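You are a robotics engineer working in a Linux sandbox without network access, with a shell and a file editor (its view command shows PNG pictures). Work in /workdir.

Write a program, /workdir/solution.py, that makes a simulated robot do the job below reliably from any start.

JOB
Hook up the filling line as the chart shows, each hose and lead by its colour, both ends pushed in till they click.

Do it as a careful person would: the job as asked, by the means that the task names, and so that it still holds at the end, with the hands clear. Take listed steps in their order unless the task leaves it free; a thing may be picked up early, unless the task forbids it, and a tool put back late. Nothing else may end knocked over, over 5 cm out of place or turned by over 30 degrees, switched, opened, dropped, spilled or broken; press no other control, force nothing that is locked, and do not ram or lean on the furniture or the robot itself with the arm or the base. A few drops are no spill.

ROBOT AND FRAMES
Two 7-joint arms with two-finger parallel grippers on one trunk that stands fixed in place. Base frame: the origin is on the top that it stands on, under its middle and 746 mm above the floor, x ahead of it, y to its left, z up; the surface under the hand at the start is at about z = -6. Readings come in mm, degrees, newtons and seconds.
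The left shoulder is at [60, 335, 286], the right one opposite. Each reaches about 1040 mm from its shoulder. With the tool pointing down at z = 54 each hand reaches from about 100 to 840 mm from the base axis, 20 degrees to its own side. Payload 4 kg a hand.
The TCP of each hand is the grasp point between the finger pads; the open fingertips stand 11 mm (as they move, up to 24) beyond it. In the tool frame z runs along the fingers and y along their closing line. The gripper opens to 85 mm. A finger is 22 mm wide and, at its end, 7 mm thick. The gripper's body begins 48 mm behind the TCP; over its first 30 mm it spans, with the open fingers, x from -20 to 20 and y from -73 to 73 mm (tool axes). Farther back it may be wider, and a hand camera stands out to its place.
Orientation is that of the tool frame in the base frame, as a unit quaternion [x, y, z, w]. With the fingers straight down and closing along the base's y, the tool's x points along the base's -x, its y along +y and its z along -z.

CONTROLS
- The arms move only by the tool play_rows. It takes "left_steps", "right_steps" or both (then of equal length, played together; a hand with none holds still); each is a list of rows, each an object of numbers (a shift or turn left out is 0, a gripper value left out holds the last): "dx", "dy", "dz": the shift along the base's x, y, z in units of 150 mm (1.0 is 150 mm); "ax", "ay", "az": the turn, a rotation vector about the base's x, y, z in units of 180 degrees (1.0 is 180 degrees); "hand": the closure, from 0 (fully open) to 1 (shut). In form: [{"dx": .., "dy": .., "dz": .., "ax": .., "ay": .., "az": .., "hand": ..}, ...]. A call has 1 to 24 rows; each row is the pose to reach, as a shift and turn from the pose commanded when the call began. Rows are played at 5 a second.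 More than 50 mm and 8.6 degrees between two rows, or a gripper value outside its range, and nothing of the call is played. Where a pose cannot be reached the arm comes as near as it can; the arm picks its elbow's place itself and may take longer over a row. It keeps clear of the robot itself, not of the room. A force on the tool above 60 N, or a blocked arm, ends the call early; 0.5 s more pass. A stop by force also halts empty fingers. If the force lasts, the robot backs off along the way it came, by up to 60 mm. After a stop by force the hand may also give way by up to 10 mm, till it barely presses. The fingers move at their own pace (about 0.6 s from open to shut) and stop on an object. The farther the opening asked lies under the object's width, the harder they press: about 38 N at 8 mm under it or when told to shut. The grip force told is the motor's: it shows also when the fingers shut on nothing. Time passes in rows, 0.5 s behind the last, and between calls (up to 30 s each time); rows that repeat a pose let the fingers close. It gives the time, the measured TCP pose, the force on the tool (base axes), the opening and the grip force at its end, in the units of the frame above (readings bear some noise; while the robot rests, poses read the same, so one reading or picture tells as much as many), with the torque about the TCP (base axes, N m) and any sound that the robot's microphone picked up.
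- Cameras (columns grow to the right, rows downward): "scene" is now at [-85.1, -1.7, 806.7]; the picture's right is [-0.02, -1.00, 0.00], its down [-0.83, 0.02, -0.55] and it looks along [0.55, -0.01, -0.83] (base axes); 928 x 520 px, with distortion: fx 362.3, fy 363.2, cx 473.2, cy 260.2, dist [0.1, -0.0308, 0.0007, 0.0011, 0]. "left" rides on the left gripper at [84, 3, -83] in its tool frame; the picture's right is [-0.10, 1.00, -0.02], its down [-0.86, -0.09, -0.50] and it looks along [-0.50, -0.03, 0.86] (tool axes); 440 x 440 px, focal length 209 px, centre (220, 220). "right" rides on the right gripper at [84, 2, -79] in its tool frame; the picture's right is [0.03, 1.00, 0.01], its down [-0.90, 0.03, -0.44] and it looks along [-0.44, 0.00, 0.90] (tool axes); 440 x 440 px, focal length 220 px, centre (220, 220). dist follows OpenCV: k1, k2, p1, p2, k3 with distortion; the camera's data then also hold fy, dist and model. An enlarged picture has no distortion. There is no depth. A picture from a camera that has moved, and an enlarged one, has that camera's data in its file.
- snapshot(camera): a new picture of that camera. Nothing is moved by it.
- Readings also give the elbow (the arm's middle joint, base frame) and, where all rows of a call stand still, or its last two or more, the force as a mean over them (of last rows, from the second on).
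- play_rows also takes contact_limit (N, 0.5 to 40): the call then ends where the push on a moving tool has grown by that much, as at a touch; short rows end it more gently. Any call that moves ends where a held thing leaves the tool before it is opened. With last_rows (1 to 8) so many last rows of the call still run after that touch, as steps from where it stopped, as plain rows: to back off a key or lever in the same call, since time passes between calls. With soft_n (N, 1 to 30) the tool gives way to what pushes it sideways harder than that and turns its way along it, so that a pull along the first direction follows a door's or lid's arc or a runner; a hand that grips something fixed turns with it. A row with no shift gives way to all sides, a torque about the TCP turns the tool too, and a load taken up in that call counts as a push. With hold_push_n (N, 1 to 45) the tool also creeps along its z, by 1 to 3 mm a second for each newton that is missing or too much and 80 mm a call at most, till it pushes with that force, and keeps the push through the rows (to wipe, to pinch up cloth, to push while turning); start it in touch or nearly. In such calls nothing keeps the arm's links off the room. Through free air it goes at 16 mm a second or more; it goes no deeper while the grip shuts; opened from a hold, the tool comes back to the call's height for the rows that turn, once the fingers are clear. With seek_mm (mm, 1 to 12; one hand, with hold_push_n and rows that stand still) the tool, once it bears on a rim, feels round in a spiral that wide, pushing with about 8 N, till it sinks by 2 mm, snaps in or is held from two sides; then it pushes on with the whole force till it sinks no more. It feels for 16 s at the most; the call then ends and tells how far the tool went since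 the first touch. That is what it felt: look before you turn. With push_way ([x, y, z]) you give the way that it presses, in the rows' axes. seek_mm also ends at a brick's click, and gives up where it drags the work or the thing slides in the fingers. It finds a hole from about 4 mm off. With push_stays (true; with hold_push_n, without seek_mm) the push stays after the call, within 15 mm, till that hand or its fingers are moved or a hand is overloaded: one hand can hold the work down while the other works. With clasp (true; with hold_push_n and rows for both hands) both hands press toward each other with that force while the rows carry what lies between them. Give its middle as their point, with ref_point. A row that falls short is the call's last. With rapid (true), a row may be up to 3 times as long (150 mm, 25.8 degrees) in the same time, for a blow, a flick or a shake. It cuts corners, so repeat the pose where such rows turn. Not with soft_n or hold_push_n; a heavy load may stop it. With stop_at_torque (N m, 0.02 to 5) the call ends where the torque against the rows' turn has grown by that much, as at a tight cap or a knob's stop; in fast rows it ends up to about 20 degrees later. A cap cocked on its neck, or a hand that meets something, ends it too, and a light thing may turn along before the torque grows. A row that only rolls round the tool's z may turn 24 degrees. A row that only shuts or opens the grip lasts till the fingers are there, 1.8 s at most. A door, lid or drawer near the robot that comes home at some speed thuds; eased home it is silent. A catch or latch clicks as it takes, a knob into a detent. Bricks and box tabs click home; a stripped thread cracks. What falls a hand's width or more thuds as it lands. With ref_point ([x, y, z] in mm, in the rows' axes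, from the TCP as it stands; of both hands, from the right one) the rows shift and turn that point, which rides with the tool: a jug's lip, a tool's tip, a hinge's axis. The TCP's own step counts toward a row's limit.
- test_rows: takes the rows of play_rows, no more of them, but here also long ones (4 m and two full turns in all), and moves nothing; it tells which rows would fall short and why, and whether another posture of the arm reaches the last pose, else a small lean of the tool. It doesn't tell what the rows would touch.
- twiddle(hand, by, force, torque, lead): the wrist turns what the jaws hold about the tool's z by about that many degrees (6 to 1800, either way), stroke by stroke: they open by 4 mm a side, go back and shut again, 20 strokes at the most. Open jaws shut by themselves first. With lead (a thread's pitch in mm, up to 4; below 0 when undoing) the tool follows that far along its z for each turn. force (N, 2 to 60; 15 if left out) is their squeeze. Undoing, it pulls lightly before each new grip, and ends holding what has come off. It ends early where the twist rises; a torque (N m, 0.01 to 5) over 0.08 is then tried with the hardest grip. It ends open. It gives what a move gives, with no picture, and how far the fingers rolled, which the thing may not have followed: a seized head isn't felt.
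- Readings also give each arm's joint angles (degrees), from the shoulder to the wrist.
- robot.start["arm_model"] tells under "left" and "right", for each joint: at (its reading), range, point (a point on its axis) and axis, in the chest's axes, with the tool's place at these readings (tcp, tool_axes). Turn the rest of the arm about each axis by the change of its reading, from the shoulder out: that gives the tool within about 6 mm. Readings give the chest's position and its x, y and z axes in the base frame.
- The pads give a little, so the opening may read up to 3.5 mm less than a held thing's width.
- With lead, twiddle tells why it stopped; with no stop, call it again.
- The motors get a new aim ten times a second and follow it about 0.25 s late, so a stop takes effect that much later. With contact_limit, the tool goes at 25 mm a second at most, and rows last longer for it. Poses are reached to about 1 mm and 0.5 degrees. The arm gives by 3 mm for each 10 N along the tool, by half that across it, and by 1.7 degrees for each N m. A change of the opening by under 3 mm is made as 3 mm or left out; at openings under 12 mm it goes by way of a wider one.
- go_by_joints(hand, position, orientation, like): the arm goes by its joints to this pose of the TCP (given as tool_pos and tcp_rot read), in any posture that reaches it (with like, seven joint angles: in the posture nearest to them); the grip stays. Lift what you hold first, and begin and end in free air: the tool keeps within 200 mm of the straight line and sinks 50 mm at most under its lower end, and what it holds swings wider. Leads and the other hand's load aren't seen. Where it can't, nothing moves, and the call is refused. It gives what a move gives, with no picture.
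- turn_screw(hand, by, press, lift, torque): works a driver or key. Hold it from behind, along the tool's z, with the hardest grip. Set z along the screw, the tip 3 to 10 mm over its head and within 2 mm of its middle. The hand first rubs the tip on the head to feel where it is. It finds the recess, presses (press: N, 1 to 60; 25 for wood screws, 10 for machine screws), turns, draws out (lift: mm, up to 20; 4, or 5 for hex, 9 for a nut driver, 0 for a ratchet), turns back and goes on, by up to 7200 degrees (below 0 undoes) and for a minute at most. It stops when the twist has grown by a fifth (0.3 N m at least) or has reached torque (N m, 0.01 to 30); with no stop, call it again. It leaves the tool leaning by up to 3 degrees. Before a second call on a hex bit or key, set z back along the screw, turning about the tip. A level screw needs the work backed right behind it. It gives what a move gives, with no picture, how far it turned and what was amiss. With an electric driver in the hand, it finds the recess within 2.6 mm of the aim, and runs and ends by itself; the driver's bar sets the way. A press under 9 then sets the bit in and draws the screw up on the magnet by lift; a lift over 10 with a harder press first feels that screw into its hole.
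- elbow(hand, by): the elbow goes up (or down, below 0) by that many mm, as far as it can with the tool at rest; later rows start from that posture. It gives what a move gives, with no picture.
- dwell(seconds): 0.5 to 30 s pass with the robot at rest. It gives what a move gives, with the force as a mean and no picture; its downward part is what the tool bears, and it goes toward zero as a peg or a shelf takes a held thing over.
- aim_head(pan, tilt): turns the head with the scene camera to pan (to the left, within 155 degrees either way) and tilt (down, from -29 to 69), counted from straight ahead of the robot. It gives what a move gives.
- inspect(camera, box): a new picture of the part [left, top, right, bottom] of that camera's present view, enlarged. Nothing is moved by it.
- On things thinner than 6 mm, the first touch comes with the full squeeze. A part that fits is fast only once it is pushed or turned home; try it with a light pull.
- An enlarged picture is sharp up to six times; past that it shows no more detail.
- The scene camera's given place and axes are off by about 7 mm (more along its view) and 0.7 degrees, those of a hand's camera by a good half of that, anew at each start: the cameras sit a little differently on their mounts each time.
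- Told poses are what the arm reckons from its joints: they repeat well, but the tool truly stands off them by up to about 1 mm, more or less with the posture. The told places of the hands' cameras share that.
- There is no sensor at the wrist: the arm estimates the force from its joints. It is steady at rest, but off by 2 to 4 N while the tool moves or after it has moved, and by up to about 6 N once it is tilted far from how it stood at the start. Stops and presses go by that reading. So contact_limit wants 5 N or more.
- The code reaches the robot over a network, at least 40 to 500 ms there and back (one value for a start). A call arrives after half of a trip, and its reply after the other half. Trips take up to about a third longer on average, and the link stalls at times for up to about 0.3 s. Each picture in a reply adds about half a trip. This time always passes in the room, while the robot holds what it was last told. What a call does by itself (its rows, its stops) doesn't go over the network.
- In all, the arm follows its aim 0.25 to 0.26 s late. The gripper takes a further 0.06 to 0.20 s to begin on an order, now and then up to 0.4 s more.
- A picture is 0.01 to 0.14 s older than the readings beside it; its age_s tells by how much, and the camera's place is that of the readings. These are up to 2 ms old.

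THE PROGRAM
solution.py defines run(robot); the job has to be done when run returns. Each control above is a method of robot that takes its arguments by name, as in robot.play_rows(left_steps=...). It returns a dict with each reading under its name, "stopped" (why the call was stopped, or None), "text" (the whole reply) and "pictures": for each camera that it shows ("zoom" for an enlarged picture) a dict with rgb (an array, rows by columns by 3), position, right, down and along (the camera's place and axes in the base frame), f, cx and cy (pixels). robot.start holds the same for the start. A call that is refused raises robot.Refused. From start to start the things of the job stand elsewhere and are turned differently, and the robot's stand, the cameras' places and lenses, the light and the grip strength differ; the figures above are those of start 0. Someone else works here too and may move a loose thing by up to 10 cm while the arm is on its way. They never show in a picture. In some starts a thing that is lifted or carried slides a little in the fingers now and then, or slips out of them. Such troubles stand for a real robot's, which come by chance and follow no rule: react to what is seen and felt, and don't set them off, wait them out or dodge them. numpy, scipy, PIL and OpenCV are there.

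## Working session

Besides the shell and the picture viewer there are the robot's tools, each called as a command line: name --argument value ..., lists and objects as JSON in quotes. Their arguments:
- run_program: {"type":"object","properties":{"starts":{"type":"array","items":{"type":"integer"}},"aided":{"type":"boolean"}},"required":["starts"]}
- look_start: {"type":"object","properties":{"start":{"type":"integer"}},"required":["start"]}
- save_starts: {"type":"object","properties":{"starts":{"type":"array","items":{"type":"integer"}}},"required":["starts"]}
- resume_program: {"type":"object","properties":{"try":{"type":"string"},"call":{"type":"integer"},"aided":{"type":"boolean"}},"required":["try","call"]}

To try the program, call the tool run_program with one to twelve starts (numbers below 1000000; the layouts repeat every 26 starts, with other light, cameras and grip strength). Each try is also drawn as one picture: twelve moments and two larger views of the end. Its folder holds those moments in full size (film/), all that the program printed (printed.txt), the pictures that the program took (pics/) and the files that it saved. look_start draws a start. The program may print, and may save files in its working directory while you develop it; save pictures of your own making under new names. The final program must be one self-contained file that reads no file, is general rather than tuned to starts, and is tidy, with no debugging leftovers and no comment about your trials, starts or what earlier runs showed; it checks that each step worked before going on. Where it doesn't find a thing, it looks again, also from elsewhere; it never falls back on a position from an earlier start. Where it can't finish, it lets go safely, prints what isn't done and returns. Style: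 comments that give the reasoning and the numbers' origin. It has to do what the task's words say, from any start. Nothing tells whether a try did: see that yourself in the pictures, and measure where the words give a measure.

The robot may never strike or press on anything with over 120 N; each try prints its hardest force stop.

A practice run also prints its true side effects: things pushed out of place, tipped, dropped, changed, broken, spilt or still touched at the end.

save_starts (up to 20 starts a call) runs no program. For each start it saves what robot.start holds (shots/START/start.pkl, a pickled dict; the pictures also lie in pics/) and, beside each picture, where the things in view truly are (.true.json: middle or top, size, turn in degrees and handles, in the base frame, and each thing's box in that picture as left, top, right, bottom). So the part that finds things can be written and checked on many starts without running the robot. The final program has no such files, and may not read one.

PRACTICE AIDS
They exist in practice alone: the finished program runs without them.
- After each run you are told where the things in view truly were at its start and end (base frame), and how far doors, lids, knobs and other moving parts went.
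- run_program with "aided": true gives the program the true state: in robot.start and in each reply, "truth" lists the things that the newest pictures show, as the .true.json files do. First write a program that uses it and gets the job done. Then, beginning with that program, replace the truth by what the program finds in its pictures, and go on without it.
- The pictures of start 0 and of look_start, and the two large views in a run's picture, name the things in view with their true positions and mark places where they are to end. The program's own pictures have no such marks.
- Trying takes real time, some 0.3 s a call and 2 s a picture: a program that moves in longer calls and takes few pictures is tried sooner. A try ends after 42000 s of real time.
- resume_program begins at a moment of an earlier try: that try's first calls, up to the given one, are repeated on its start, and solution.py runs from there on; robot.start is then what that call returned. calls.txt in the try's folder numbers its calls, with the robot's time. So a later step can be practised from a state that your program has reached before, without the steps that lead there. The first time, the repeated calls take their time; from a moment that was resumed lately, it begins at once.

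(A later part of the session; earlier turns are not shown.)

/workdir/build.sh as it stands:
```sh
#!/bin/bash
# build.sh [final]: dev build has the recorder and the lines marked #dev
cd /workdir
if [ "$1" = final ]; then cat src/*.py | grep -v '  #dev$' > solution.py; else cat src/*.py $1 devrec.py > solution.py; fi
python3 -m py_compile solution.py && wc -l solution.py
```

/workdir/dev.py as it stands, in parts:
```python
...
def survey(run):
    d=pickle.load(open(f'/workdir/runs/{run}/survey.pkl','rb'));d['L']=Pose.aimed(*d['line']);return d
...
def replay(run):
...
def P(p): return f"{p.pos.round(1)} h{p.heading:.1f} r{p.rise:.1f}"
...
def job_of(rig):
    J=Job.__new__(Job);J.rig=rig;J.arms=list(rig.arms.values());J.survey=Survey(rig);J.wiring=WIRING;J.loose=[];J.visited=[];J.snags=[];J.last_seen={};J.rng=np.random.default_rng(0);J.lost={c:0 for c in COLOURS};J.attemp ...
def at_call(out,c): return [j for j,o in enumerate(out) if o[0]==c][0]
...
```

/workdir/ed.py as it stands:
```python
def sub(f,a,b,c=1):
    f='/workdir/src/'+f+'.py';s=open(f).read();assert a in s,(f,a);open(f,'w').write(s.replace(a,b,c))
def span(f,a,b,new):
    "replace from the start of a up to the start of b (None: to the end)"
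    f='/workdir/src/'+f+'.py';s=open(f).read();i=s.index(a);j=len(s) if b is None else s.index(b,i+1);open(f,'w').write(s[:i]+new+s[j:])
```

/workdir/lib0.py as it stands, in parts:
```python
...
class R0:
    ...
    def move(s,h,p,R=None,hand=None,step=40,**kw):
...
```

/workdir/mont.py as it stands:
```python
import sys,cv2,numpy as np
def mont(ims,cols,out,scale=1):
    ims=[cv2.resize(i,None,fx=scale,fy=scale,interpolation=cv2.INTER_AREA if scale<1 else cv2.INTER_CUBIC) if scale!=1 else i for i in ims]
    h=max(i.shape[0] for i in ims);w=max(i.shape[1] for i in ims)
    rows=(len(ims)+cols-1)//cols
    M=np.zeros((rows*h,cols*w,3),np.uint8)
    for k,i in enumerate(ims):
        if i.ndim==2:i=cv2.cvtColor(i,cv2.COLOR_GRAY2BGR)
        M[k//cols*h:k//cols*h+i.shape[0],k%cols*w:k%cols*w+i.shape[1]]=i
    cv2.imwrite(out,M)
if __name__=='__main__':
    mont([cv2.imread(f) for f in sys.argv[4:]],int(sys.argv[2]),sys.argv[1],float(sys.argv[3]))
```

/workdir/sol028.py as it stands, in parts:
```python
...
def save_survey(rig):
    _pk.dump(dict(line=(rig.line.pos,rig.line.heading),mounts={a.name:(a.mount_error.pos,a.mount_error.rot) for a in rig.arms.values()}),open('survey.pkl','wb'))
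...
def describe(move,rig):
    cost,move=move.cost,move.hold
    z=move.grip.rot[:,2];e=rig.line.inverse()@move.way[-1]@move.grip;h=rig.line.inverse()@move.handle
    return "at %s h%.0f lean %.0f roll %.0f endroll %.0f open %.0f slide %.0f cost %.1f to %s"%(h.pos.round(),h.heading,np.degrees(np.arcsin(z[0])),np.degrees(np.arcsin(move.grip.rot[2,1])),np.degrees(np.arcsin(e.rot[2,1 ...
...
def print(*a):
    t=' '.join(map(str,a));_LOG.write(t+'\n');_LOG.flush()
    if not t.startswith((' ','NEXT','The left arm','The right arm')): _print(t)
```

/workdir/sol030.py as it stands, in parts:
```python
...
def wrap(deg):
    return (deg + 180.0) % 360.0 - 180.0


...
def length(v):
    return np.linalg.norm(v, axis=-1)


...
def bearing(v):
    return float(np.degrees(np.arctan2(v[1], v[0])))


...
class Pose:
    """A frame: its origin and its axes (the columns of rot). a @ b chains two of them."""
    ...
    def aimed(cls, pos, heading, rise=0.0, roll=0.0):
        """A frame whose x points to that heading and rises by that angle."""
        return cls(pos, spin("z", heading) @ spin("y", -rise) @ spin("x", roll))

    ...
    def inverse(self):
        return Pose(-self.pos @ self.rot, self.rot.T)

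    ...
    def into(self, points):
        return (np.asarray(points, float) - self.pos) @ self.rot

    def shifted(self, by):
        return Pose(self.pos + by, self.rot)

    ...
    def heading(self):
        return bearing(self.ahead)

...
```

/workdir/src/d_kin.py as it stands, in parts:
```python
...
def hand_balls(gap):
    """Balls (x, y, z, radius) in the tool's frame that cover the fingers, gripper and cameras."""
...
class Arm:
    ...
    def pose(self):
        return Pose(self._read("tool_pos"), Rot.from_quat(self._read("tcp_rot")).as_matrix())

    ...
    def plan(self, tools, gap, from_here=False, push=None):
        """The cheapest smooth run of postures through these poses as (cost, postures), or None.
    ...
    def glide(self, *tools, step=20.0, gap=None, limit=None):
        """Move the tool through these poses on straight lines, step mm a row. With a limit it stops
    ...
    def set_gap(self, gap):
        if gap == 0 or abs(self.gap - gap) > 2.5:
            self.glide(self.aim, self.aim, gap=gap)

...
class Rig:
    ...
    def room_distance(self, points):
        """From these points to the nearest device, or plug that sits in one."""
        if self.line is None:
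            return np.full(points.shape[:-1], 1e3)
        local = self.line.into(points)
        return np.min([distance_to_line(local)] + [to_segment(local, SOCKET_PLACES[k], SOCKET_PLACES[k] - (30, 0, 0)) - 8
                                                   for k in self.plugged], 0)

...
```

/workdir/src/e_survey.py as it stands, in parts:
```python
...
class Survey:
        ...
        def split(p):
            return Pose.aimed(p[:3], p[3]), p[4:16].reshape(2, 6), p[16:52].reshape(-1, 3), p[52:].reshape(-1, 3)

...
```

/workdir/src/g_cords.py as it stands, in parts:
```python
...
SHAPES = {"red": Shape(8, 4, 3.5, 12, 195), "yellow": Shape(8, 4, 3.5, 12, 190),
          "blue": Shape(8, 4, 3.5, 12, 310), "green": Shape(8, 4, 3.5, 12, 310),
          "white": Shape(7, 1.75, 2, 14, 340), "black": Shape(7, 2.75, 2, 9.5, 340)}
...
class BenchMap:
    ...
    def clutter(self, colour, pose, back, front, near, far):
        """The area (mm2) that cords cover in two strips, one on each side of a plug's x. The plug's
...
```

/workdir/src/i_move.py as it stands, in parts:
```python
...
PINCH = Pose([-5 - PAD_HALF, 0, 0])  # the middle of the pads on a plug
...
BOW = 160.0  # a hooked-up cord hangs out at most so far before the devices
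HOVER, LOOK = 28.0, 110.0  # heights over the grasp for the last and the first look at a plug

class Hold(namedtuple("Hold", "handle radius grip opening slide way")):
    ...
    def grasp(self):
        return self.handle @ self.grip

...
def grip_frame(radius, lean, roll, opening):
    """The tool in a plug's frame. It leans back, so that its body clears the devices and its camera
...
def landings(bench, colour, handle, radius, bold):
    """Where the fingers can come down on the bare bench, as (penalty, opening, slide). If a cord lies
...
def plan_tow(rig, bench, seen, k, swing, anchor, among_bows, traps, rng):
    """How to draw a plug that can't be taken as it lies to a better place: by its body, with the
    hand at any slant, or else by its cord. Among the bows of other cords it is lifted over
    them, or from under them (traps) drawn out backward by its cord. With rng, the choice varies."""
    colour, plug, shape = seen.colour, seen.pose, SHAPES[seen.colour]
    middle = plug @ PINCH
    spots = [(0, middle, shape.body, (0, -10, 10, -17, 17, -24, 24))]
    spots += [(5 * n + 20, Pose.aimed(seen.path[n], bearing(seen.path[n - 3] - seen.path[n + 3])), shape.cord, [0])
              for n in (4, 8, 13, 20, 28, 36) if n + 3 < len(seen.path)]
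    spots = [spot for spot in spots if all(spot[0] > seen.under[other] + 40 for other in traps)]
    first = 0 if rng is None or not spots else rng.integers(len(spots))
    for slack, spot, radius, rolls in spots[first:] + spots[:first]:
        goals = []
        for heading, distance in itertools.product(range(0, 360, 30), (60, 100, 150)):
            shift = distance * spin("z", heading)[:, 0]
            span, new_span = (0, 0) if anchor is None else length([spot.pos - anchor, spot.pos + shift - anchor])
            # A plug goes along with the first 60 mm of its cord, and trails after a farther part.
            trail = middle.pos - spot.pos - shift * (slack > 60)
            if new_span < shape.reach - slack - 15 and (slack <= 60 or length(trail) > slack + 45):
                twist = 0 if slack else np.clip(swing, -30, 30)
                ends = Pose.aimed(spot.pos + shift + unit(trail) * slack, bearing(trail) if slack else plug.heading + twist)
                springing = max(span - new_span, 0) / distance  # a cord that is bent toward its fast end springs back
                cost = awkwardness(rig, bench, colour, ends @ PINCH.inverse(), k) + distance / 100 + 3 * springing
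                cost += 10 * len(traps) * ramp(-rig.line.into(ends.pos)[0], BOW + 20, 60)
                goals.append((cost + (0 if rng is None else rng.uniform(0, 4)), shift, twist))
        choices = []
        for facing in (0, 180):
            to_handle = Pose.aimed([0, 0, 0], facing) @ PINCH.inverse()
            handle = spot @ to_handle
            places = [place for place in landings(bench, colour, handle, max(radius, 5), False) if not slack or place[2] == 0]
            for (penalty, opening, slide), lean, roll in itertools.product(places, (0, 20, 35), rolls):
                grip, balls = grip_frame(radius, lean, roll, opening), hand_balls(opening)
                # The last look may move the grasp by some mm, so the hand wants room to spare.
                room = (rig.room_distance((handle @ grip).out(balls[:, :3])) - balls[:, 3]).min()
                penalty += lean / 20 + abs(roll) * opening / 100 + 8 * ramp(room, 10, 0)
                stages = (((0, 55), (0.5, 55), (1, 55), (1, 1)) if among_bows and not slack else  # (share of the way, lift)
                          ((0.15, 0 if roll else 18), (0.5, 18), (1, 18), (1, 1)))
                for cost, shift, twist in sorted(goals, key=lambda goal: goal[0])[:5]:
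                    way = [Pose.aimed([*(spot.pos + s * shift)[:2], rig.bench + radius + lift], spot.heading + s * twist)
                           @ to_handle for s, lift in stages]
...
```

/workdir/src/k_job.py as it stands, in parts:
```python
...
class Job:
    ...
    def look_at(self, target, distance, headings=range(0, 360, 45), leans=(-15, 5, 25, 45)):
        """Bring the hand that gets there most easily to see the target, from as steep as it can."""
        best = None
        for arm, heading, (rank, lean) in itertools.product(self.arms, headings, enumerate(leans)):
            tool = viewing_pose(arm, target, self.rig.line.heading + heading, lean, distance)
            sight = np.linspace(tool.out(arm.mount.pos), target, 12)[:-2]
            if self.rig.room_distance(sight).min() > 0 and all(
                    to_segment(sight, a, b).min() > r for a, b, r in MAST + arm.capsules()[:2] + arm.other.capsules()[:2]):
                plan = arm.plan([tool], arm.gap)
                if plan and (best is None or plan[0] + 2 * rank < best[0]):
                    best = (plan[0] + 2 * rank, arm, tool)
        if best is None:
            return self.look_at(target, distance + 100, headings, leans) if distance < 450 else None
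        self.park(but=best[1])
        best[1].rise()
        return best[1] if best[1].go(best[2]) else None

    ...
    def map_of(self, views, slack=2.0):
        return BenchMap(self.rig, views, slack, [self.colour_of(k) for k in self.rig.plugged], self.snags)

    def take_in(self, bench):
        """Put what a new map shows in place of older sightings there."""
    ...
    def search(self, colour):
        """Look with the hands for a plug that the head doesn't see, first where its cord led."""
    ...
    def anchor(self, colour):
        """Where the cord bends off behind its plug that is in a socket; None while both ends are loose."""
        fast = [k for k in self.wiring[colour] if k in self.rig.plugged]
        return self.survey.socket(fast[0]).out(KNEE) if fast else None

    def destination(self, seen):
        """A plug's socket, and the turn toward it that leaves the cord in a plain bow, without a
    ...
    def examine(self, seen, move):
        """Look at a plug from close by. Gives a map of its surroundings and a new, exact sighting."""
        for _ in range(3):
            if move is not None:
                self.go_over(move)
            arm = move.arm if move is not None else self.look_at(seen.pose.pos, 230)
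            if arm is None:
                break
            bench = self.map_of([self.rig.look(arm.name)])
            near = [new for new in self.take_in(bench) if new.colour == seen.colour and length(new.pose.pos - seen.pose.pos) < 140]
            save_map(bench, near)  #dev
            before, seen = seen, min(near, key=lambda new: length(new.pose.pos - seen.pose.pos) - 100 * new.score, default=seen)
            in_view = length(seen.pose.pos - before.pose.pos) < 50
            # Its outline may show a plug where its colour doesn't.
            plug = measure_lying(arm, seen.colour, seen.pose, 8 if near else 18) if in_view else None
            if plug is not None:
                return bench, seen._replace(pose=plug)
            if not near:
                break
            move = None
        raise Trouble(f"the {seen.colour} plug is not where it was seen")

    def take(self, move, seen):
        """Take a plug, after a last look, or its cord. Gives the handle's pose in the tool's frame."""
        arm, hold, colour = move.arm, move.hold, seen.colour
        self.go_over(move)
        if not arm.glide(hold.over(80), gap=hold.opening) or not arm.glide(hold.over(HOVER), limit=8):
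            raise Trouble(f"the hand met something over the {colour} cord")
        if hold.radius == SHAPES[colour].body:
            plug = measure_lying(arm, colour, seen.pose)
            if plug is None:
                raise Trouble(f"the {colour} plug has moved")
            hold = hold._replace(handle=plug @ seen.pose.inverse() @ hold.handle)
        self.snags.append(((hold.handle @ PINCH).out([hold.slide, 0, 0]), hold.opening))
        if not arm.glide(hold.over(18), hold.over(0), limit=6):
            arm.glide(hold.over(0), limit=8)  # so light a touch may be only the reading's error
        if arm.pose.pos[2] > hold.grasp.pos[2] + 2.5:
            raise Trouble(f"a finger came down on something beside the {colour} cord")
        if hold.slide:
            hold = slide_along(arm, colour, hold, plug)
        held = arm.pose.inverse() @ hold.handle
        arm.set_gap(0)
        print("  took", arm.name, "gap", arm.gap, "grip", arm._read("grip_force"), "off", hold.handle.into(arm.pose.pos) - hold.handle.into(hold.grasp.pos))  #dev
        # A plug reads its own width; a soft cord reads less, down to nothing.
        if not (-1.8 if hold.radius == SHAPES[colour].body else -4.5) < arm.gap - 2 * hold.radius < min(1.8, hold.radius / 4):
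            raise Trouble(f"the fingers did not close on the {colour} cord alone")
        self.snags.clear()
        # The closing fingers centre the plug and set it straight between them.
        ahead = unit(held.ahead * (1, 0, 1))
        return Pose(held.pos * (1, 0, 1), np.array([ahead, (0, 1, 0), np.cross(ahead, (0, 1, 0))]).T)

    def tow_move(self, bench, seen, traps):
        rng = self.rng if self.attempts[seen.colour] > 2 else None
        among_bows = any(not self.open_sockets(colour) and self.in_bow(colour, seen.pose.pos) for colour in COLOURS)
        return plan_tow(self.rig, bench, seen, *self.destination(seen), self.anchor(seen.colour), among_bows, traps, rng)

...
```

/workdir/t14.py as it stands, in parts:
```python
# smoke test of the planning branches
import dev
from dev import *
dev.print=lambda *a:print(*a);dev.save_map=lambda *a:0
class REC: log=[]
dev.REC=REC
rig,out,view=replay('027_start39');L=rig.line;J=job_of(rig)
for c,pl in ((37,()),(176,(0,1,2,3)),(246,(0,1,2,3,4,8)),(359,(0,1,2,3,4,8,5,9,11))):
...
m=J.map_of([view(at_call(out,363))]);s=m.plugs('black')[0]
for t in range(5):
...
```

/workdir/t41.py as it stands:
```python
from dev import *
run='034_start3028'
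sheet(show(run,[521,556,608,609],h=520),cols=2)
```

View /workdir/v/a.png

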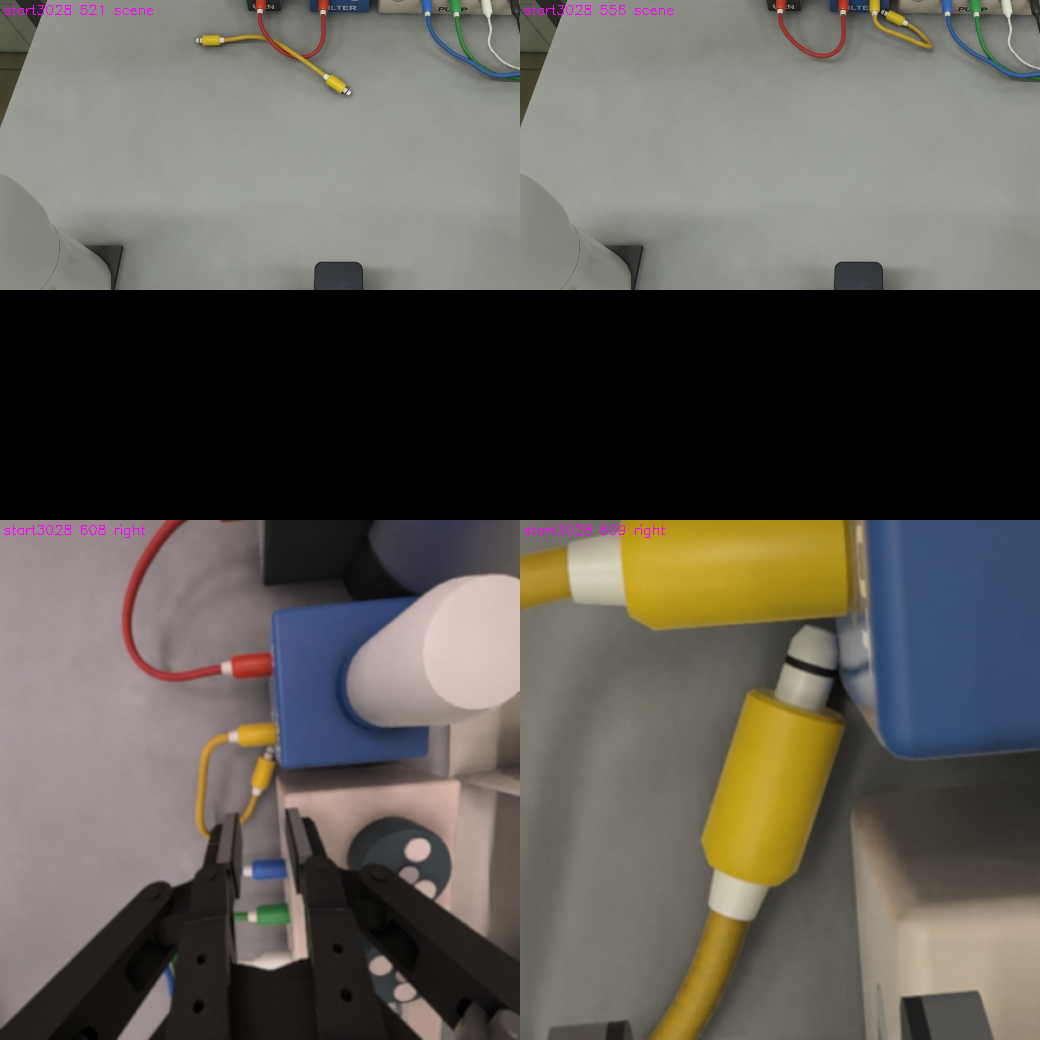

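```bash
cd /workdir && cat > t42.py <<'E'
from dev import *
run='034_start3028'
rig,out,view=replay(run)
J=job_of(rig)
rig.plugged={k:True for k in range(12) if k!=3}
v=view(at_call(out,608))
for a in J.arms:a.aim=a.pose
b=J.map_of([v]);new=J.take_in(b)
print([(P(s.pose),s.score) for s in new])
seen=[s for s in new if s.colour=='yellow'][0]
seen=seen._replace(pose=Pose.aimed([481.7,-51.7,1.5],66.6,0))
print(len(seen.path),seen.under,rig.line.into(seen.path)[::2,:2].round().tolist())
print('anchor',rig.line.into(J.anchor('yellow')),J.destination(seen))
for n in (4,8,13,20,28,36):
    if n+3<len(seen.path):
        spot=Pose.aimed(seen.path[n], bearing(seen.path[n - 3] - seen.path[n + 3]))
        for facing in (0,180):
            h=spot@Pose.aimed([0,0,0],facing)@PINCH.inverse();balls=hand_balls(16)
            print(n,facing,rig.line.into(spot.pos).round(),landings(b,'yellow',h,5,False),b.clutter('yellow',h,-29,-2,6.5,16.5),[float((rig.room_distance((h@grip_frame(3.5,lean,0,16)).out(balls[:,:3]))-balls[:,3]).min().round(1)) for lean in (0,20,35)])
for att in (0,3,3,3):
    J.attempts['yellow']=att
    t=time.time();m=J.tow_move(b,seen,[]);
    print(m and (m.arm.name,m.hold.radius,describe(m,rig)),round(time.time()-t,1))
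E
python3 t42.py
```

```text
[('[483.6 -54.6   1.4] h58.9 r0.0', np.float64(0.7555175306946349))]
7 {} [[-22.0, -209.0], [-26.0, -218.0], [-30.0, -227.0], [-34.0, -236.0]]
anchor [ -56.  -150.    45.7] (3, -67.67919443601113)
None 1.0
None 1.0
None 1.0
None 0.9
```

```bash
cd /workdir && grep -n -B3 -A14 "^def viewing_pose" src/e_survey.py | cut -d- -f2- ; cat src/c_line.py | head -50; cat mkprobe.py
```

```text
    return line @ best[1] if best[0] > 4.5 else None


64:def viewing_pose(arm, target, heading, lean, distance):
    """The tool's pose from which its camera sees the target, a little clear of the fingertips
    (they begin 34 degrees off the tool's z)."""
    rot = spin("z", heading) @ spin("y", -lean) @ FINGERS_DOWN
    return Pose(target - rot @ (arm.mount.pos + distance * spin("y", -22.0)[:, 2]), rot)


class Survey:
    """All sightings of sockets. One fit to them gives the line's frame, each socket's place and
    how each hand camera truly sits, which is told only to about 4 mm."""

    def __init__(self, rig):
        self.rig = rig
        self.views = []  # (hand's number, the camera's told pose)
        self.sightings = []  # (view's number, socket's number, x / z and y / z in the camera)
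# ---------------------------------------------------------------------------- the row of devices

# The line's frame: origin on the bench under the urn's socket, x into the devices, y to the left
# of one who faces them. These are the devices' own sizes, measured in pictures; they say where to
# look and what to keep clear of. Each socket's true place is measured before it is used.
# name: (left edge, right edge, depth, height, colour)
DEVICES = {
    "URN": (28, -28, 65, 80, "black"),
    "FILTER": (-75, -175, 96, 80, "blue"),
    "PUMP": (-190, -435, 118, 80, "white"),
    "NOZZLES": (-445, -548, 40, 80, "green"),
    "SWITCH": (-562, -627, 72, 80, "yellow"),
    "BATTERY": (-637, -707, 137, 90, "black"),
}
# Taller things as boxes (near, far, right, left, height): the pump's heads, the filter's cartridge,
# the nozzles' stand, the start button and the chart.
TALL = [(30, 100, -340, -200, 110), (20, 80, -152, -98, 180), (55, 140, -540, -450, 165),
        (15, 55, -615, -575, 105), (150, 330, -550, -30, 420)]
URN_AXIS, URN_RADIUS, URN_HEIGHT = (110.0, 0.0), 78.0, 305.0
WALL = 330.0

# The sockets in the order of the chart and of the row: (label, place along the row, hole's radius).
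Socket = namedtuple("Socket", "label y hole")
SOCKETS = [Socket("URN OUT", 0, 4.5), Socket("FILTER IN", -100, 4.5), Socket("FILTER OUT", -150, 4.5),
           Socket("PUMP IN", -220, 4.5), Socket("PUMP A", -265, 4.5), Socket("PUMP B", -310, 4.5),
           Socket("PUMP START", -360, 2.25), Socket("PUMP POWER", -405, 3.25),
           Socket("NOZZLES A", -475, 4.5), Socket("NOZZLES B", -520, 4.5),
           Socket("SWITCH START", -590, 2.25), Socket("BATTERY POWER", -665, 3.25)]
SOCKET_HEIGHT = 45.7
SOCKET_PLACES = np.array([(0.0, s.y, SOCKET_HEIGHT) for s in SOCKETS])


def distance_to_line(p):
    """From points in the line's frame to the nearest device, the chart or the wall."""
    x, y, z = p[..., 0], p[..., 1], p[..., 2]
    beside_urn = np.hypot(x - URN_AXIS[0], y - URN_AXIS[1]) - URN_RADIUS
    nearest = np.minimum(WALL - x, np.hypot(np.maximum(beside_urn, 0), np.maximum(z - URN_HEIGHT, 0)))
    for near, far, right, left, height in TALL + [(0, d, r, l, h) for l, r, d, h, _ in DEVICES.values()]:
        nearest = np.minimum(nearest, np.sqrt((x - np.clip(x, near, far)) ** 2 + (y - np.clip(y, right, left)) ** 2
                                              + np.maximum(z - height, 0) ** 2))
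    return nearest


def find_line(view):
    """The line's frame to about 20 mm, from the run of the devices' colours; None if not seen."""
    cell, top = 5.0, 80.0
    axis = np.arange(-1100, 1100, cell)
    x, y = np.meshgrid(axis, axis, indexing="ij")
    rgb, shown = view.sample(np.stack([x, y, np.full_like(x, top)], -1))
    bench = np.median(rgb[shown & (np.hypot(x, y) < 400)], axis=0)
import pickle,sys,numpy as np,subprocess
def probe(body,ref='028_start2014'):
    base=subprocess.check_output("cat /workdir/src/*.py | grep -v '  #dev$'",shell=True,text=True)
    d=pickle.load(open(f'/workdir/runs/{ref}/survey.pkl','rb'));am=pickle.load(open(f'/workdir/runs/{ref}/log.pkl','rb'))[0][2]['arm_model']
    open('/workdir/solution.py','w').write(base+f'''

def run(robot):
    st=robot.start
    st.setdefault("arm_model",{am!r})
    st["pictures"]={{c:robot.snapshot(camera=c)["pictures"][c] for c in ("left","right","scene")}}
    job=Job(robot);rig=job.rig
    rig.line=Pose.aimed({np.array(d['line'][0]).tolist()},{float(d['line'][1])})
    r=rig.arms["right"];l=rig.arms["left"]
    def tell(a,what=""): print(what,rig.line.into(a.pose.pos).round(),(a.force@rig.line.rot).round(),round(a.gap),rig.heard[-30:])
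'''+body)
```

```bash
cd /workdir && cat > t43.py <<'E'
import glob,re,collections
st=collections.defaultdict(list)
for f in sorted(glob.glob('runs/0[23]*/log.txt')):
    L=open(f).read().splitlines()
    for i,l in enumerate(L):
        m=re.search(r'TOW \w+ r ([\d.]+).*lean (\d+) roll (-?\d+)',l)
        if m:
            res='ok'
            for x in L[i+1:]:
                if x.startswith('NEXT'): break
                if 'Trying' in x: res=x.split('since ')[1][:26]
            st[('body' if float(m[1])>5 else 'cord',abs(int(m[3])))].append(res)
for k in sorted(st): print(k,dict(collections.Counter(st[k])))
E
python3 t43.py
```

```text
('body', 0) {'ok': 28, 'a finger came down on some': 3, 'the red plug has moved.': 2}
('body', 10) {'ok': 12, 'a finger came down on some': 2, 'the fingers did not get be': 2, 'the hand met something ove': 1}
('body', 17) {'ok': 16, 'the white plug has moved.': 1, 'a finger came down on some': 2, 'the fingers did not get be': 5, 'the fingers did not close ': 5}
('body', 24) {'ok': 5, 'the fingers did not close ': 8, 'a finger came down on some': 1, 'the hand met something ove': 1}
('cord', 0) {'ok': 24, 'a finger came down on some': 3, 'the hand met something ove': 3}
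```

```bash
cd /workdir && python3 - <<'E'
from ed import *
sub('k_job','''        """Bring the hand that gets there most easily to see the target, from as steep as it can."""
''','''        """Bring the hand that gets there most easily to see the target, from as steep as it can and
        best within a right angle of the first heading."""
''')
sub('k_job','''                plan = arm.plan([tool], arm.gap)
                if plan and (best is None or plan[0] + 2 * rank < best[0]):
                    best = (plan[0] + 2 * rank, arm, tool)
''','''                plan, dislike = arm.plan([tool], arm.gap), 2 * rank + 12 * (abs(wrap(heading - headings[0])) > 100)
                if plan and (best is None or plan[0] + dislike < best[0]):
                    best = (plan[0] + dislike, arm, tool)
''')
sub('k_job','''            arm = move.arm if move is not None else self.look_at(seen.pose.pos, 230)
''','''            facing = seen.pose.heading - self.rig.line.heading  # faced the other way, the fingers hide its cord
            arm = move.arm if move is not None else self.look_at(seen.pose.pos, 230, facing + np.arange(0, 360, 45))
''')
sub('k_job','''        held = arm.pose.inverse() @ hold.handle
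        arm.set_gap(0)
''','''        tilt = abs(hold.grasp.rot[2, 1])
        if tilt > 0.2:  # so slanted, the pads get past the plug's middle only with one finger on the bench
            arm.set_gap(2 * hold.radius + 3)
            arm.glide(arm.aim.shifted(8 * tilt * arm.aim.rot[:, 2]), limit=8)
        held = arm.pose.inverse() @ hold.handle
        arm.set_gap(0)
''')
sub('k_job','''        if not (-1.8 if hold.radius == SHAPES[colour].body else -4.5) < arm.gap - 2 * hold.radius < min(1.8, hold.radius / 4):
''','''        least = -1.8 if hold.radius == SHAPES[colour].body else -4.5
        if hold.opening < SWEEP and not least < arm.gap - 2 * hold.radius < min(1.8, hold.radius / 4):
''')
sub('i_move','''HOVER, LOOK =''','''SWEEP = 34.0  # an opening that takes a cord together with those beside it
HOVER, LOOK =''')
sub('i_move','''    them, or from under them (traps) drawn out backward by its cord. With rng, the choice varies."""
''','''    them, or from under them (traps) drawn out backward by its cord. With rng, the choice varies,
    and a cord that lies nowhere alone is swept up with its neighbours."""
''')
sub('i_move','''    for slack, spot, radius, rolls in spots[first:] + spots[:first]:
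''','''    for sweep, (slack, spot, radius, rolls) in itertools.product(range(1 if rng is None else 2), spots[first:] + spots[:first]):
''')
sub('i_move','''            for (penalty, opening, slide), lean, roll in itertools.product(places, (0, 20, 35), rolls):
''','''            for (penalty, opening, slide), lean, roll in itertools.product([(0, SWEEP, 0)] if sweep else places, (0, 20, 35), rolls):
''')
E
cat >> t42.py <<'E'
vs=[view(at_call(out,c)) for c in (604,605)]
for a in J.arms:a.aim=a.pose
b=J.map_of(vs,4);J.loose=[];new=J.take_in(b)
print([(P(s.pose),s.score,len(s.path)) for s in new])
seen=min([s for s in new if s.colour=='yellow'],key=lambda s:length(s.pose.pos-[481,-51,0]))
print(len(seen.path),seen.under,rig.line.into(seen.path)[::2,:2].round().tolist())
for att in (0,3,3,3):
    J.attempts['yellow']=att
    t=time.time();m=J.tow_move(b,seen,[]);
    print(m and (m.arm.name,m.hold.radius,describe(m,rig)),round(time.time()-t,1))
b.clutter=lambda *a:100
for att in (0,3,3,3):
    J.attempts['yellow']=att
    t=time.time();m=J.tow_move(b,seen,[]);
    print(m and (m.arm.name,m.hold.radius,describe(m,rig)),round(time.time()-t,1))
E
python3 t42.py; ./build.sh; python3 t14.py | tail -3
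```

```text
[('[483.6 -54.6   1.4] h58.9 r0.0', np.float64(0.7555175306946349))]
7 {} [[-22.0, -209.0], [-26.0, -218.0], [-30.0, -227.0], [-34.0, -236.0]]
anchor [ -56.  -150.    45.7] (3, -67.67919443601113)
None 0.9
None 1.5
None 1.5
None 1.5
[('[477.2 -58.8   1.4] h64.9 r0.0', np.float64(0.4857920480833148), 36)]
36 {} [[-25.0, -215.0], [-29.0, -224.0], [-33.0, -233.0], [-37.0, -242.0], [-44.0, -249.0], [-53.0, -254.0], [-63.0, -256.0], [-69.0, -249.0], [-66.0, -239.0], [-62.0, -230.0], [-58.0, -221.0], [-54.0, -212.0], [-50.0, -202.0], [-46.0, -193.0], [-42.0, -184.0], [-38.0, -175.0], [-30.0, -168.0], [-23.0, -162.0]]
('left', 8, 'at [ -10. -182.    8.] h66 lean 20 roll -24 endroll -24 open 22 slide -38 cost 21.9 to [-154. -190.]') 0.7
('left', 8, 'at [ -10. -182.    8.] h66 lean 20 roll -24 endroll -24 open 22 slide -38 cost 22.3 to [-132. -264.]') 0.6
('left', 8, 'at [ -10. -182.    8.] h66 lean 20 roll -24 endroll -24 open 22 slide -38 cost 21.8 to [-132. -264.]') 0.6
('left', 8, 'at [ -10. -182.    8.] h66 lean 20 roll -24 endroll -24 open 22 slide -38 cost 22.8 to [-154. -190.]') 0.6
None 0.0
('left', 8, 'at [ -10. -182.    8.] h66 lean 35 roll -24 endroll -24 open 34 slide 0 cost 24.4 to [-135. -114.]') 0.5
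('left', 8, 'at [ -10. -182.    8.] h66 lean 35 roll -24 endroll -24 open 34 slide 0 cost 25.7 to [-135. -114.]') 0.4
('left', 8, 'at [ -10. -182.    8.] h66 lean 35 roll -24 endroll -24 open 34 slide 0 cost 24.2 to [-154. -190.]') 0.5
2000 solution.py
3 None True
  tow (7, 'at [ -99. -350.    7.] h90 lean 0 roll 0 endroll 0 open 20 slide -14 cost 7.2 to [-176. -405.]')
4 at [ -99. -350.    7.] h90 lean 10 roll 0 endroll 0 open 20 slide -26 cost 8.7 to [ -70. -405.] True
```

```bash
cd /workdir && python3 - <<'E'
from ed import *
sub('i_move','''    for sweep, (slack, spot, radius, rolls) in itertools.product(range(1 if rng is None else 2), spots[first:] + spots[:first]):
''','''    spots = spots[first:] + spots[:first]
    sweeps = [spot for spot in spots if spot[0] and rng is not None]
    for n, (slack, spot, radius, rolls) in enumerate(spots + sweeps):
''')
sub('i_move','''            for (penalty, opening, slide), lean, roll in itertools.product([(0, SWEEP, 0)] if sweep else places, (0, 20, 35), rolls):
''','''            if n >= len(spots):
                places = [(0, SWEEP, 0)]
            for (penalty, opening, slide), lean, roll in itertools.product(places, (0, 20, 35), rolls):
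''')
E
cat > t42.py <<'E'
from dev import *
run='034_start3028'
rig,out,view=replay(run)
J=job_of(rig)
rig.plugged={k:True for k in range(12) if k!=3}
vs=[view(at_call(out,c)) for c in (604,605)]
for a in J.arms:a.aim=a.pose
b=J.map_of(vs,4);J.loose=[];new=J.take_in(b)
seen=min([s for s in new if s.colour=='yellow'],key=lambda s:length(s.pose.pos-[481,-51,0]))
for n in (4,8,13,20,28,36):
    if n+3<len(seen.path):
        spot=Pose.aimed(seen.path[n], bearing(seen.path[n - 3] - seen.path[n + 3]))
        for facing in (0,180):
            h=spot@Pose.aimed([0,0,0],facing)@PINCH.inverse();balls=hand_balls(16)
            print(n,facing,rig.line.into(spot.pos).round(),round(length(spot.pos-J.anchor('yellow'))),190-5*n-35,landings(b,'yellow',h,5,False),b.clutter('yellow',h,-29,-2,6.5,16.5),[float((rig.room_distance((h@grip_frame(3.5,lean,0,16)).out(balls[:,:3]))-balls[:,3]).min().round(1)) for lean in (0,20,35)])
for att in (0,3,3,3,3,3,3):
    J.attempts['yellow']=att
    t=time.time();m=J.tow_move(b,seen,[]);
    print(m and (m.arm.name,m.hold.radius,describe(m,rig)),round(time.time()-t,1))
b.clutter=lambda *a:100
for att in (0,3,3,3):
    J.attempts['yellow']=att
    t=time.time();m=J.tow_move(b,seen,[]);
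    print(m and (m.arm.name,m.hold.radius,describe(m,rig)),round(time.time()-t,1))
E
python3 t42.py
```

```text
4 0 [ -33. -233.    4.] 96 135 [(0, 22, 0), (1, 16, 0)] 0.19316988272227412 [-17.0, -15.6, -19.3]
4 180 [ -33. -233.    4.] 96 135 [(0, 22, 0), (1, 16, 0)] 0.19316988272220215 [-17.0, -32.0, -36.6]
8 0 [ -44. -249.    4.] 108 115 [(0, 22, 0), (1, 16, 0)] 0.0 [-17.2, -4.9, 4.0]
8 180 [ -44. -249.    4.] 108 115 [(0, 22, 0), (1, 16, 0)] 0.0 [-19.1, -26.7, -32.0]
13 0 [ -67. -253.    4.] 112 90 [(0, 22, 0), (1, 16, 0)] 0.0 [9.3, 26.2, 29.8]
13 180 [ -67. -253.    4.] 112 90 [(0, 22, 0), (1, 16, 0)] 0.0 [7.7, -26.7, -30.0]
20 0 [ -58. -221.    4.] 82 55 [(0, 22, 0), (1, 16, 0)] 0.0 [-1.7, -24.0, -32.0]
20 180 [ -58. -221.    4.] 82 55 [(0, 22, 0), (1, 16, 0)] 0.0 [-1.7, -1.6, -5.9]
28 0 [ -42. -184.    4.] 56 15 [(4.5, 16, np.int64(32))] 249.19442130633132 [-17.1, -32.0, -28.0]
28 180 [ -42. -184.    4.] 56 15 [(5.5, 16, np.int64(44))] 249.19442130633115 [-11.3, -3.8, -1.5]
('left', 8, 'at [ -10. -182.    8.] h66 lean 20 roll -24 endroll -24 open 22 slide -38 cost 21.9 to [-154. -190.]') 0.7
('left', 8, 'at [ -10. -182.    8.] h66 lean 20 roll -24 endroll -24 open 22 slide -38 cost 22.0 to [-154. -190.]') 0.6
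('left', 8, 'at [ -10. -182.    8.] h66 lean 20 roll -24 endroll -24 open 22 slide -38 cost 22.6 to [-135. -114.]') 0.7
('left', 8, 'at [ -10. -182.    8.] h66 lean 20 roll -24 endroll -24 open 22 slide -38 cost 24.2 to [-104. -189.]') 0.6
('left', 8, 'at [ -10. -182.    8.] h66 lean 20 roll -24 endroll -24 open 22 slide -38 cost 21.7 to [-132. -264.]') 0.7
('left', 8, 'at [ -10. -182.    8.] h66 lean 20 roll -24 endroll -24 open 22 slide -38 cost 23.0 to [-135. -114.]') 1.3
('left', 8, 'at [ -10. -182.    8.] h66 lean 20 roll -24 endroll -24 open 22 slide -38 cost 22.2 to [-154. -190.]') 0.6
None 0.0
None 0.1
None 0.1
None 0.1
```

```bash
cd /workdir && cat devrec.py; sed -n 70,157p src/e_survey.py
```

```text
# ---- dev recorder
import pickle as _pk, time as _time
class _Rec:
    def __init__(s,r):
        s._r=r;s.start=r.start;s.Refused=r.Refused;s.log=[];s._add('start',{},r.start);s.wall={}
    def _add(s,n,a,rep):
        d={k:v for k,v in rep.items() if k not in('pictures','text')}
        d['pictures']={c:{k:v for k,v in p.items() if k!='rgb'} for c,p in rep.get('pictures',{}).items()}
        s.log.append((n,a,d))
    def __getattr__(s,n):
        def f(**a):
            t=_time.time()
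            try: rep=getattr(s._r,n)(**a)
            except s.Refused:
                l=[r for _,_,r in s.log if 'left_joint angles' in r][-1]
                print('  REFUSED',n,a.get('hand'),l['left_joint angles'],l['right_joint angles'],np.round(a.get('like',0),1).tolist());raise
            s._add(n,a,rep)
            if rep.get('stopped') or rep.get('heard') not in (None,'','snap'): print('  STOP',len(s.log)-1,str(rep.get('stopped'))[:90],rep.get('heard'))
            w=s.wall.setdefault(n,[0,0]);w[0]+=1;w[1]=round(w[1]+_time.time()-t,1)
            return rep
        return f
_inner=run
def run(robot):
    global REC
    REC=_Rec(robot);t=_time.time();np.set_printoptions(precision=2,suppress=True,linewidth=170)
    try:_inner(REC)
    except Exception:
        import traceback;print('CRASH',traceback.format_exc()[-420:]);raise SystemExit(1)
    finally:
        _pk.dump(REC.log,open('log.pkl','wb'));print(' wall',round(_time.time()-t),REC.wall)
PUSHES=[]
def P(p): return f"{p.pos.round(1)} h{p.heading:.1f} r{p.rise:.1f}"
def save_survey(rig):
    _pk.dump(dict(line=(rig.line.pos,rig.line.heading),mounts={a.name:(a.mount_error.pos,a.mount_error.rot) for a in rig.arms.values()}),open('survey.pkl','wb'))
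def save_map(m,found):
    im=np.clip(m.ratio*120,0,255).astype(np.uint8)[...,::-1].copy();im[~m.shown]//=2
    Q=lambda p:tuple(np.round(((m.line.into(p)[:2]-(m.FAR,m.RIGHT))/m.CELL)[::-1]).astype(int).tolist())
    for s in found: cv2.arrowedLine(im,Q(s.pose.out([-29,0,0])),Q(s.pose.out([25,0,0])),(255,0,255),1,tipLength=0.2);cv2.circle(im,Q(s.path[-1]),2,(255,255,0),-1)
    cv2.imwrite('map%03d.jpg'%(len(REC.log)-1),im[::-1,::-1])
def describe(move,rig):
    cost,move=move.cost,move.hold
    z=move.grip.rot[:,2];e=rig.line.inverse()@move.way[-1]@move.grip;h=rig.line.inverse()@move.handle
    return "at %s h%.0f lean %.0f roll %.0f endroll %.0f open %.0f slide %.0f cost %.1f to %s"%(h.pos.round(),h.heading,np.degrees(np.arcsin(z[0])),np.degrees(np.arcsin(move.grip.rot[2,1])),np.degrees(np.arcsin(e.rot[2,1])),move.opening,move.slide,cost,rig.line.into(move.way[-4 if len(move.way)>4 else -1].pos)[:2].round())
def final_picture(job):
    _pk.dump(PUSHES,open('pushes.pkl','wb'))
    cv2.imwrite('final.png',job.rig.look('scene',job.rig.line.out([(20,60,60),(20,-720,60),(-200,60,0),(-200,-720,0)])).rgb[:,:,::-1])
_print=print
_LOG=open('log.txt','w')
def print(*a):
    t=' '.join(map(str,a));_LOG.write(t+'\n');_LOG.flush()
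    if not t.startswith((' ','NEXT','The left arm','The right arm')): _print(t)

class Survey:
    """All sightings of sockets. One fit to them gives the line's frame, each socket's place and
    how each hand camera truly sits, which is told only to about 4 mm."""

    def __init__(self, rig):
        self.rig = rig
        self.views = []  # (hand's number, the camera's told pose)
        self.sightings = []  # (view's number, socket's number, x / z and y / z in the camera)
        self.offsets = np.zeros_like(SOCKET_PLACES)

    def socket(self, k):
        """The socket's frame: the middle of its mouth, x pointing in."""
        return self.rig.line @ Pose(SOCKET_PLACES[k] + self.offsets[k])

    def add(self, arm, view, reach):
        """Take in the sockets that a view shows and tell how many they are."""
        before = len(self.sightings)
        for k, socket in enumerate(SOCKETS):
            place = self.socket(k).pos
            slant = unit(place - view.pose.pos) @ self.rig.line.ahead
            corners = place + self.rig.line.rot[:, 1] * np.array([[-11.0], [11.0]]) + UP * np.array([[[-11.0]], [[11.0]]])
            if slant > 0.35 and view.sample(corners)[1].all():
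                found = find_socket(view, self.rig.line, place, socket.hole, reach)
                if found is not None:
                    ray = view.pose.into(found)
                    self.sightings.append((len(self.views), k, *(ray[:2] / ray[2])))
        if len(self.sightings) > before:
            self.views.append((HANDS.index(arm.name), view.told))
            self._fit()
        return len(self.sightings) - before

    def _fit(self):
        data = np.array(self.sightings)
        view, socket = data[:, :2].astype(int).T
        hand = np.array([self.views[v][0] for v in view])
        eyes, axes = (np.array([getattr(self.views[v][1], part) for v in view]) for part in ("pos", "rot"))

        def split(p):
            return Pose.aimed(p[:3], p[3]), p[4:16].reshape(2, 6), p[16:52].reshape(-1, 3), p[52:].reshape(-1, 3)

        def misfit(p):
            line, mounts, offsets, sags = split(p)
            c = np.einsum("ni,nij->nj", line.out(SOCKET_PLACES + offsets)[socket] - eyes - sags[view], axes)
            c = np.einsum("ni,nij->nj", c - mounts[hand, :3], turn(mounts[:, 3:])[hand])
            miss = (c[:, :2] / c[:, 2:] - data[:, 2:]) / 0.001  # half a pixel of an enlarged picture
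            miss /= (1 + (miss / 3) ** 2) ** 0.375  # a false sighting counts for little
            # The other terms say how far each is expected to be off: the mounts by 2.5 mm (5 along
            # the view) and 0.25 degrees an axis, the sockets by 0.6 mm and the arm's own reckoning by 0.4 mm.
            return np.r_[miss.ravel(), (mounts / (2.5, 2.5, 5, 0.25, 0.25, 0.25)).ravel(), offsets.ravel() / 0.6, sags.ravel() / 0.4]

        first = np.r_[self.rig.line.pos, self.rig.line.heading, np.zeros(48 + 3 * len(self.views))]
        self.rig.line, mounts, self.offsets, _ = split(least_squares(misfit, first).x)
        for name, mount in zip(HANDS, mounts):
            self.rig.arms[name].mount_error = Pose(mount[:3], turn(mount[3:]))

    def _look(self, arm, socket, heading, lean, distance, width=None):
        line = self.rig.line
        target = self.socket(socket).pos
        for less in (0, 10, 20):  # a steeper view where the arm can't reach the first
            if arm.go(viewing_pose(arm, target, line.heading + heading, lean - less, distance)):
                points = None if width is None else target + np.outer([-width, width], line.rot[:, 1])
                return self.rig.look(arm.name, points, 14)
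        return None

    def measure(self, arm):
        """Look at the sockets with one hand: first at the whole row, then at its middle from several sides."""
        nearer = min((4, 7), key=lambda k: abs(length(self.socket(k).pos - arm.kin.shoulder) - 520))
        for socket, lean, distance in ((nearer, 30, 290), (5, 35, 330), (6, 20, 260), (3, 30, 290)):
            view = self._look(arm, socket, 0, lean, distance)
            line = view and match_row(view, self.rig.line)
            if line is not None:
                self.rig.line = line
                if self.add(arm, view, 7) >= 4:
                    break
        else:
            raise Trouble(f"the {arm.name} hand does not find the sockets")
        side = 1 if arm.name == "left" else -1
        good = 0
        for heading, lean in ((0, 50), (-35 * side, 20), (0, 12), (45 * side, 25), (20 * side, 35), (-15 * side, 35)):
            view = self._look(arm, nearer, heading, lean, 200, 92)
            good += view is not None and self.add(arm, view, 9) >= 2
            if good == 4:
                break
        if good < 2:
            raise Trouble(f"the {arm.name} hand sees the sockets from too few sides")
```

```bash
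cd /workdir && python3 - <<'E'
from ed import *
sub('i_move','if new_span < shape.reach - slack - 15 and','if new_span < max(shape.reach - slack - 15, span - 3) and')
E
python3 t42.py | tail -11
cat > mkres.py <<'E'
import pickle,sys,numpy as np,subprocess
run=sys.argv[1];plugged=eval(sys.argv[2]);att=eval(sys.argv[3]) if len(sys.argv)>3 else {}
d=pickle.load(open(f'/workdir/runs/{run}/survey.pkl','rb'));am=pickle.load(open(f'/workdir/runs/{run}/log.pkl','rb'))[0][2]['arm_model']
open('/workdir/res_.py','w').write(f'''

def _fd(self):
    self.rig.line=Pose.aimed({np.array(d['line'][0]).tolist()},{float(d['line'][1])})
    for n,m in { {n:(np.array(m[0]).tolist(),np.array(m[1]).tolist()) for n,m in d['mounts'].items()} !r}.items(): self.rig.arms[n].mount_error=Pose(*m)
    self.rig.plugged={{k:True for k in {list(plugged)}}};self.attempts.update({att})
    self.wiring={{'red':[0,1],'yellow':[2,3],'blue':[4,8],'green':[5,9],'white':[6,10],'black':[7,11]}};save_survey(self.rig)
Job.find_devices=_fd;Job.find_wiring=lambda s:None
_run0=run
def run(robot):
    st=robot.start
    st.setdefault("arm_model",{am!r});REC.log[0][2]['arm_model']=st['arm_model']
    st["pictures"]={{c:robot.snapshot(camera=c)["pictures"][c] for c in ("left","right","scene")}}
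    _run0(robot)
''')
subprocess.run('./build.sh res_.py',shell=True)
E
python3 mkres.py 034_start3028 "[k for k in range(12) if k!=3]"
```

```text
('left', 8, 'at [ -10. -182.    8.] h66 lean 20 roll -24 endroll -24 open 22 slide -38 cost 21.9 to [-154. -190.]') 0.6
('left', 8, 'at [ -10. -182.    8.] h66 lean 20 roll -24 endroll -24 open 22 slide -38 cost 22.0 to [-154. -190.]') 0.5
('right', 3.5, 'at [ -56. -265.    4.] h-49 lean 0 roll 0 endroll 0 open 22 slide 0 cost 10.8 to [-134. -137.]') 0.1
('right', 3.5, 'at [ -56. -265.    4.] h-49 lean 0 roll 0 endroll 0 open 22 slide 0 cost 12.3 to [-134. -137.]') 0.1
('left', 8, 'at [ -10. -182.    8.] h66 lean 20 roll -24 endroll -24 open 22 slide -38 cost 22.3 to [-104. -189.]') 0.6
('left', 8, 'at [ -10. -182.    8.] h66 lean 20 roll -24 endroll -24 open 22 slide -38 cost 24.1 to [ -90. -239.]') 0.5
('right', 3.5, 'at [ -56. -265.    4.] h-49 lean 0 roll 0 endroll 0 open 22 slide 0 cost 10.7 to [-134. -137.]') 0.7
None 0.0
('right', 3.5, 'at [ -56. -265.    4.] h-49 lean 0 roll 0 endroll 0 open 34 slide 0 cost 12.2 to [-134. -137.]') 0.2
('right', 3.5, 'at [ -56. -265.    4.] h-49 lean 0 roll 0 endroll 0 open 34 slide 0 cost 12.4 to [-134. -137.]') 0.2
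('right', 3.5, 'at [ -56. -265.    4.] h-49 lean 0 roll 0 endroll 0 open 34 slide 0 cost 14.2 to [-134. -137.]') 0.2
2018 solution.py
```

resume_program --try "034_start3028" --call 604

```text
start 3028: the program ran to its end; ended at 1241 s after 136 calls; force stops 0; side effects: none; picture: runs/035_start3028/film.png
truly, at the start (base frame, mm): red hose middle [382.0, 65.0, -2.0]; red coupler middle [322.0, 167.0, 1.0], turned -149.0 degrees; red coupler middle [418.0, -49.0, 1.0], turned 11.0 degrees; yellow hose middle [347.0, 104.0, 2.0]; yellow coupler middle [356.0, 218.0, 1.0], turned 178.0 degrees; yellow coupler middle [351.0, -11.0, 1.0], turned 1.0 degrees; blue hose middle [178.0, -39.0, -3.0]; blue coupler middle [215.0, 138.0, 1.0], turned -1.0 degrees; blue coupler middle [136.0, -214.0, 1.0], turned 145.0 degrees; green hose middle [303.0, -541.0, -3.0]; green coupler middle [357.0, -370.0, 1.0], turned 172.0 degrees; green coupler middle [214.0, -695.0, 1.0], turned -32.0 degrees; white lead middle [391.0, -229.0, -4.0]; white plug middle [268.0, -93.0, 0.0], turned -107.0 degrees; white plug middle [429.0, -409.0, 0.0], turned -16.0 degrees; black lead middle [276.0, -298.0, -4.0]
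truly, at the end (base frame, mm): red hose middle [415.0, 67.0, 33.0]; red coupler middle [480.0, 123.0, 39.0], turned -91.0 degrees; red coupler middle [478.0, 23.0, 39.0], turned 98.0 degrees; yellow hose middle [413.0, -67.0, 37.0]; yellow coupler middle [477.0, -26.0, 39.0], turned -92.0 degrees; yellow coupler middle [476.0, -97.0, 39.0], turned 89.0 degrees; blue hose middle [391.0, -253.0, 33.0]; blue coupler middle [475.0, -142.0, 40.0], turned 108.0 degrees; blue coupler middle [473.0, -351.0, 39.0], turned 89.0 degrees; green hose middle [393.0, -285.0, 22.0]; green coupler middle [475.0, -187.0, 39.0], turned 83.0 degrees; green coupler middle [471.0, -396.0, 39.0], turned 85.0 degrees; white lead middle [389.0, -343.0, 22.0]; white plug middle [475.0, -237.0, 39.0], turned 89.0 degrees; white plug middle [471.0, -466.0, 39.0], turned 93.0 degrees; black lead middle [381.0, -407.0, 21.0]
Trying again, since the hand met something over the yellow cord.
Trying again, since the hand met something over the yellow cord.
Trying again, since the hand met something over the yellow cord.
All twelve ends are home as the chart shows.
```

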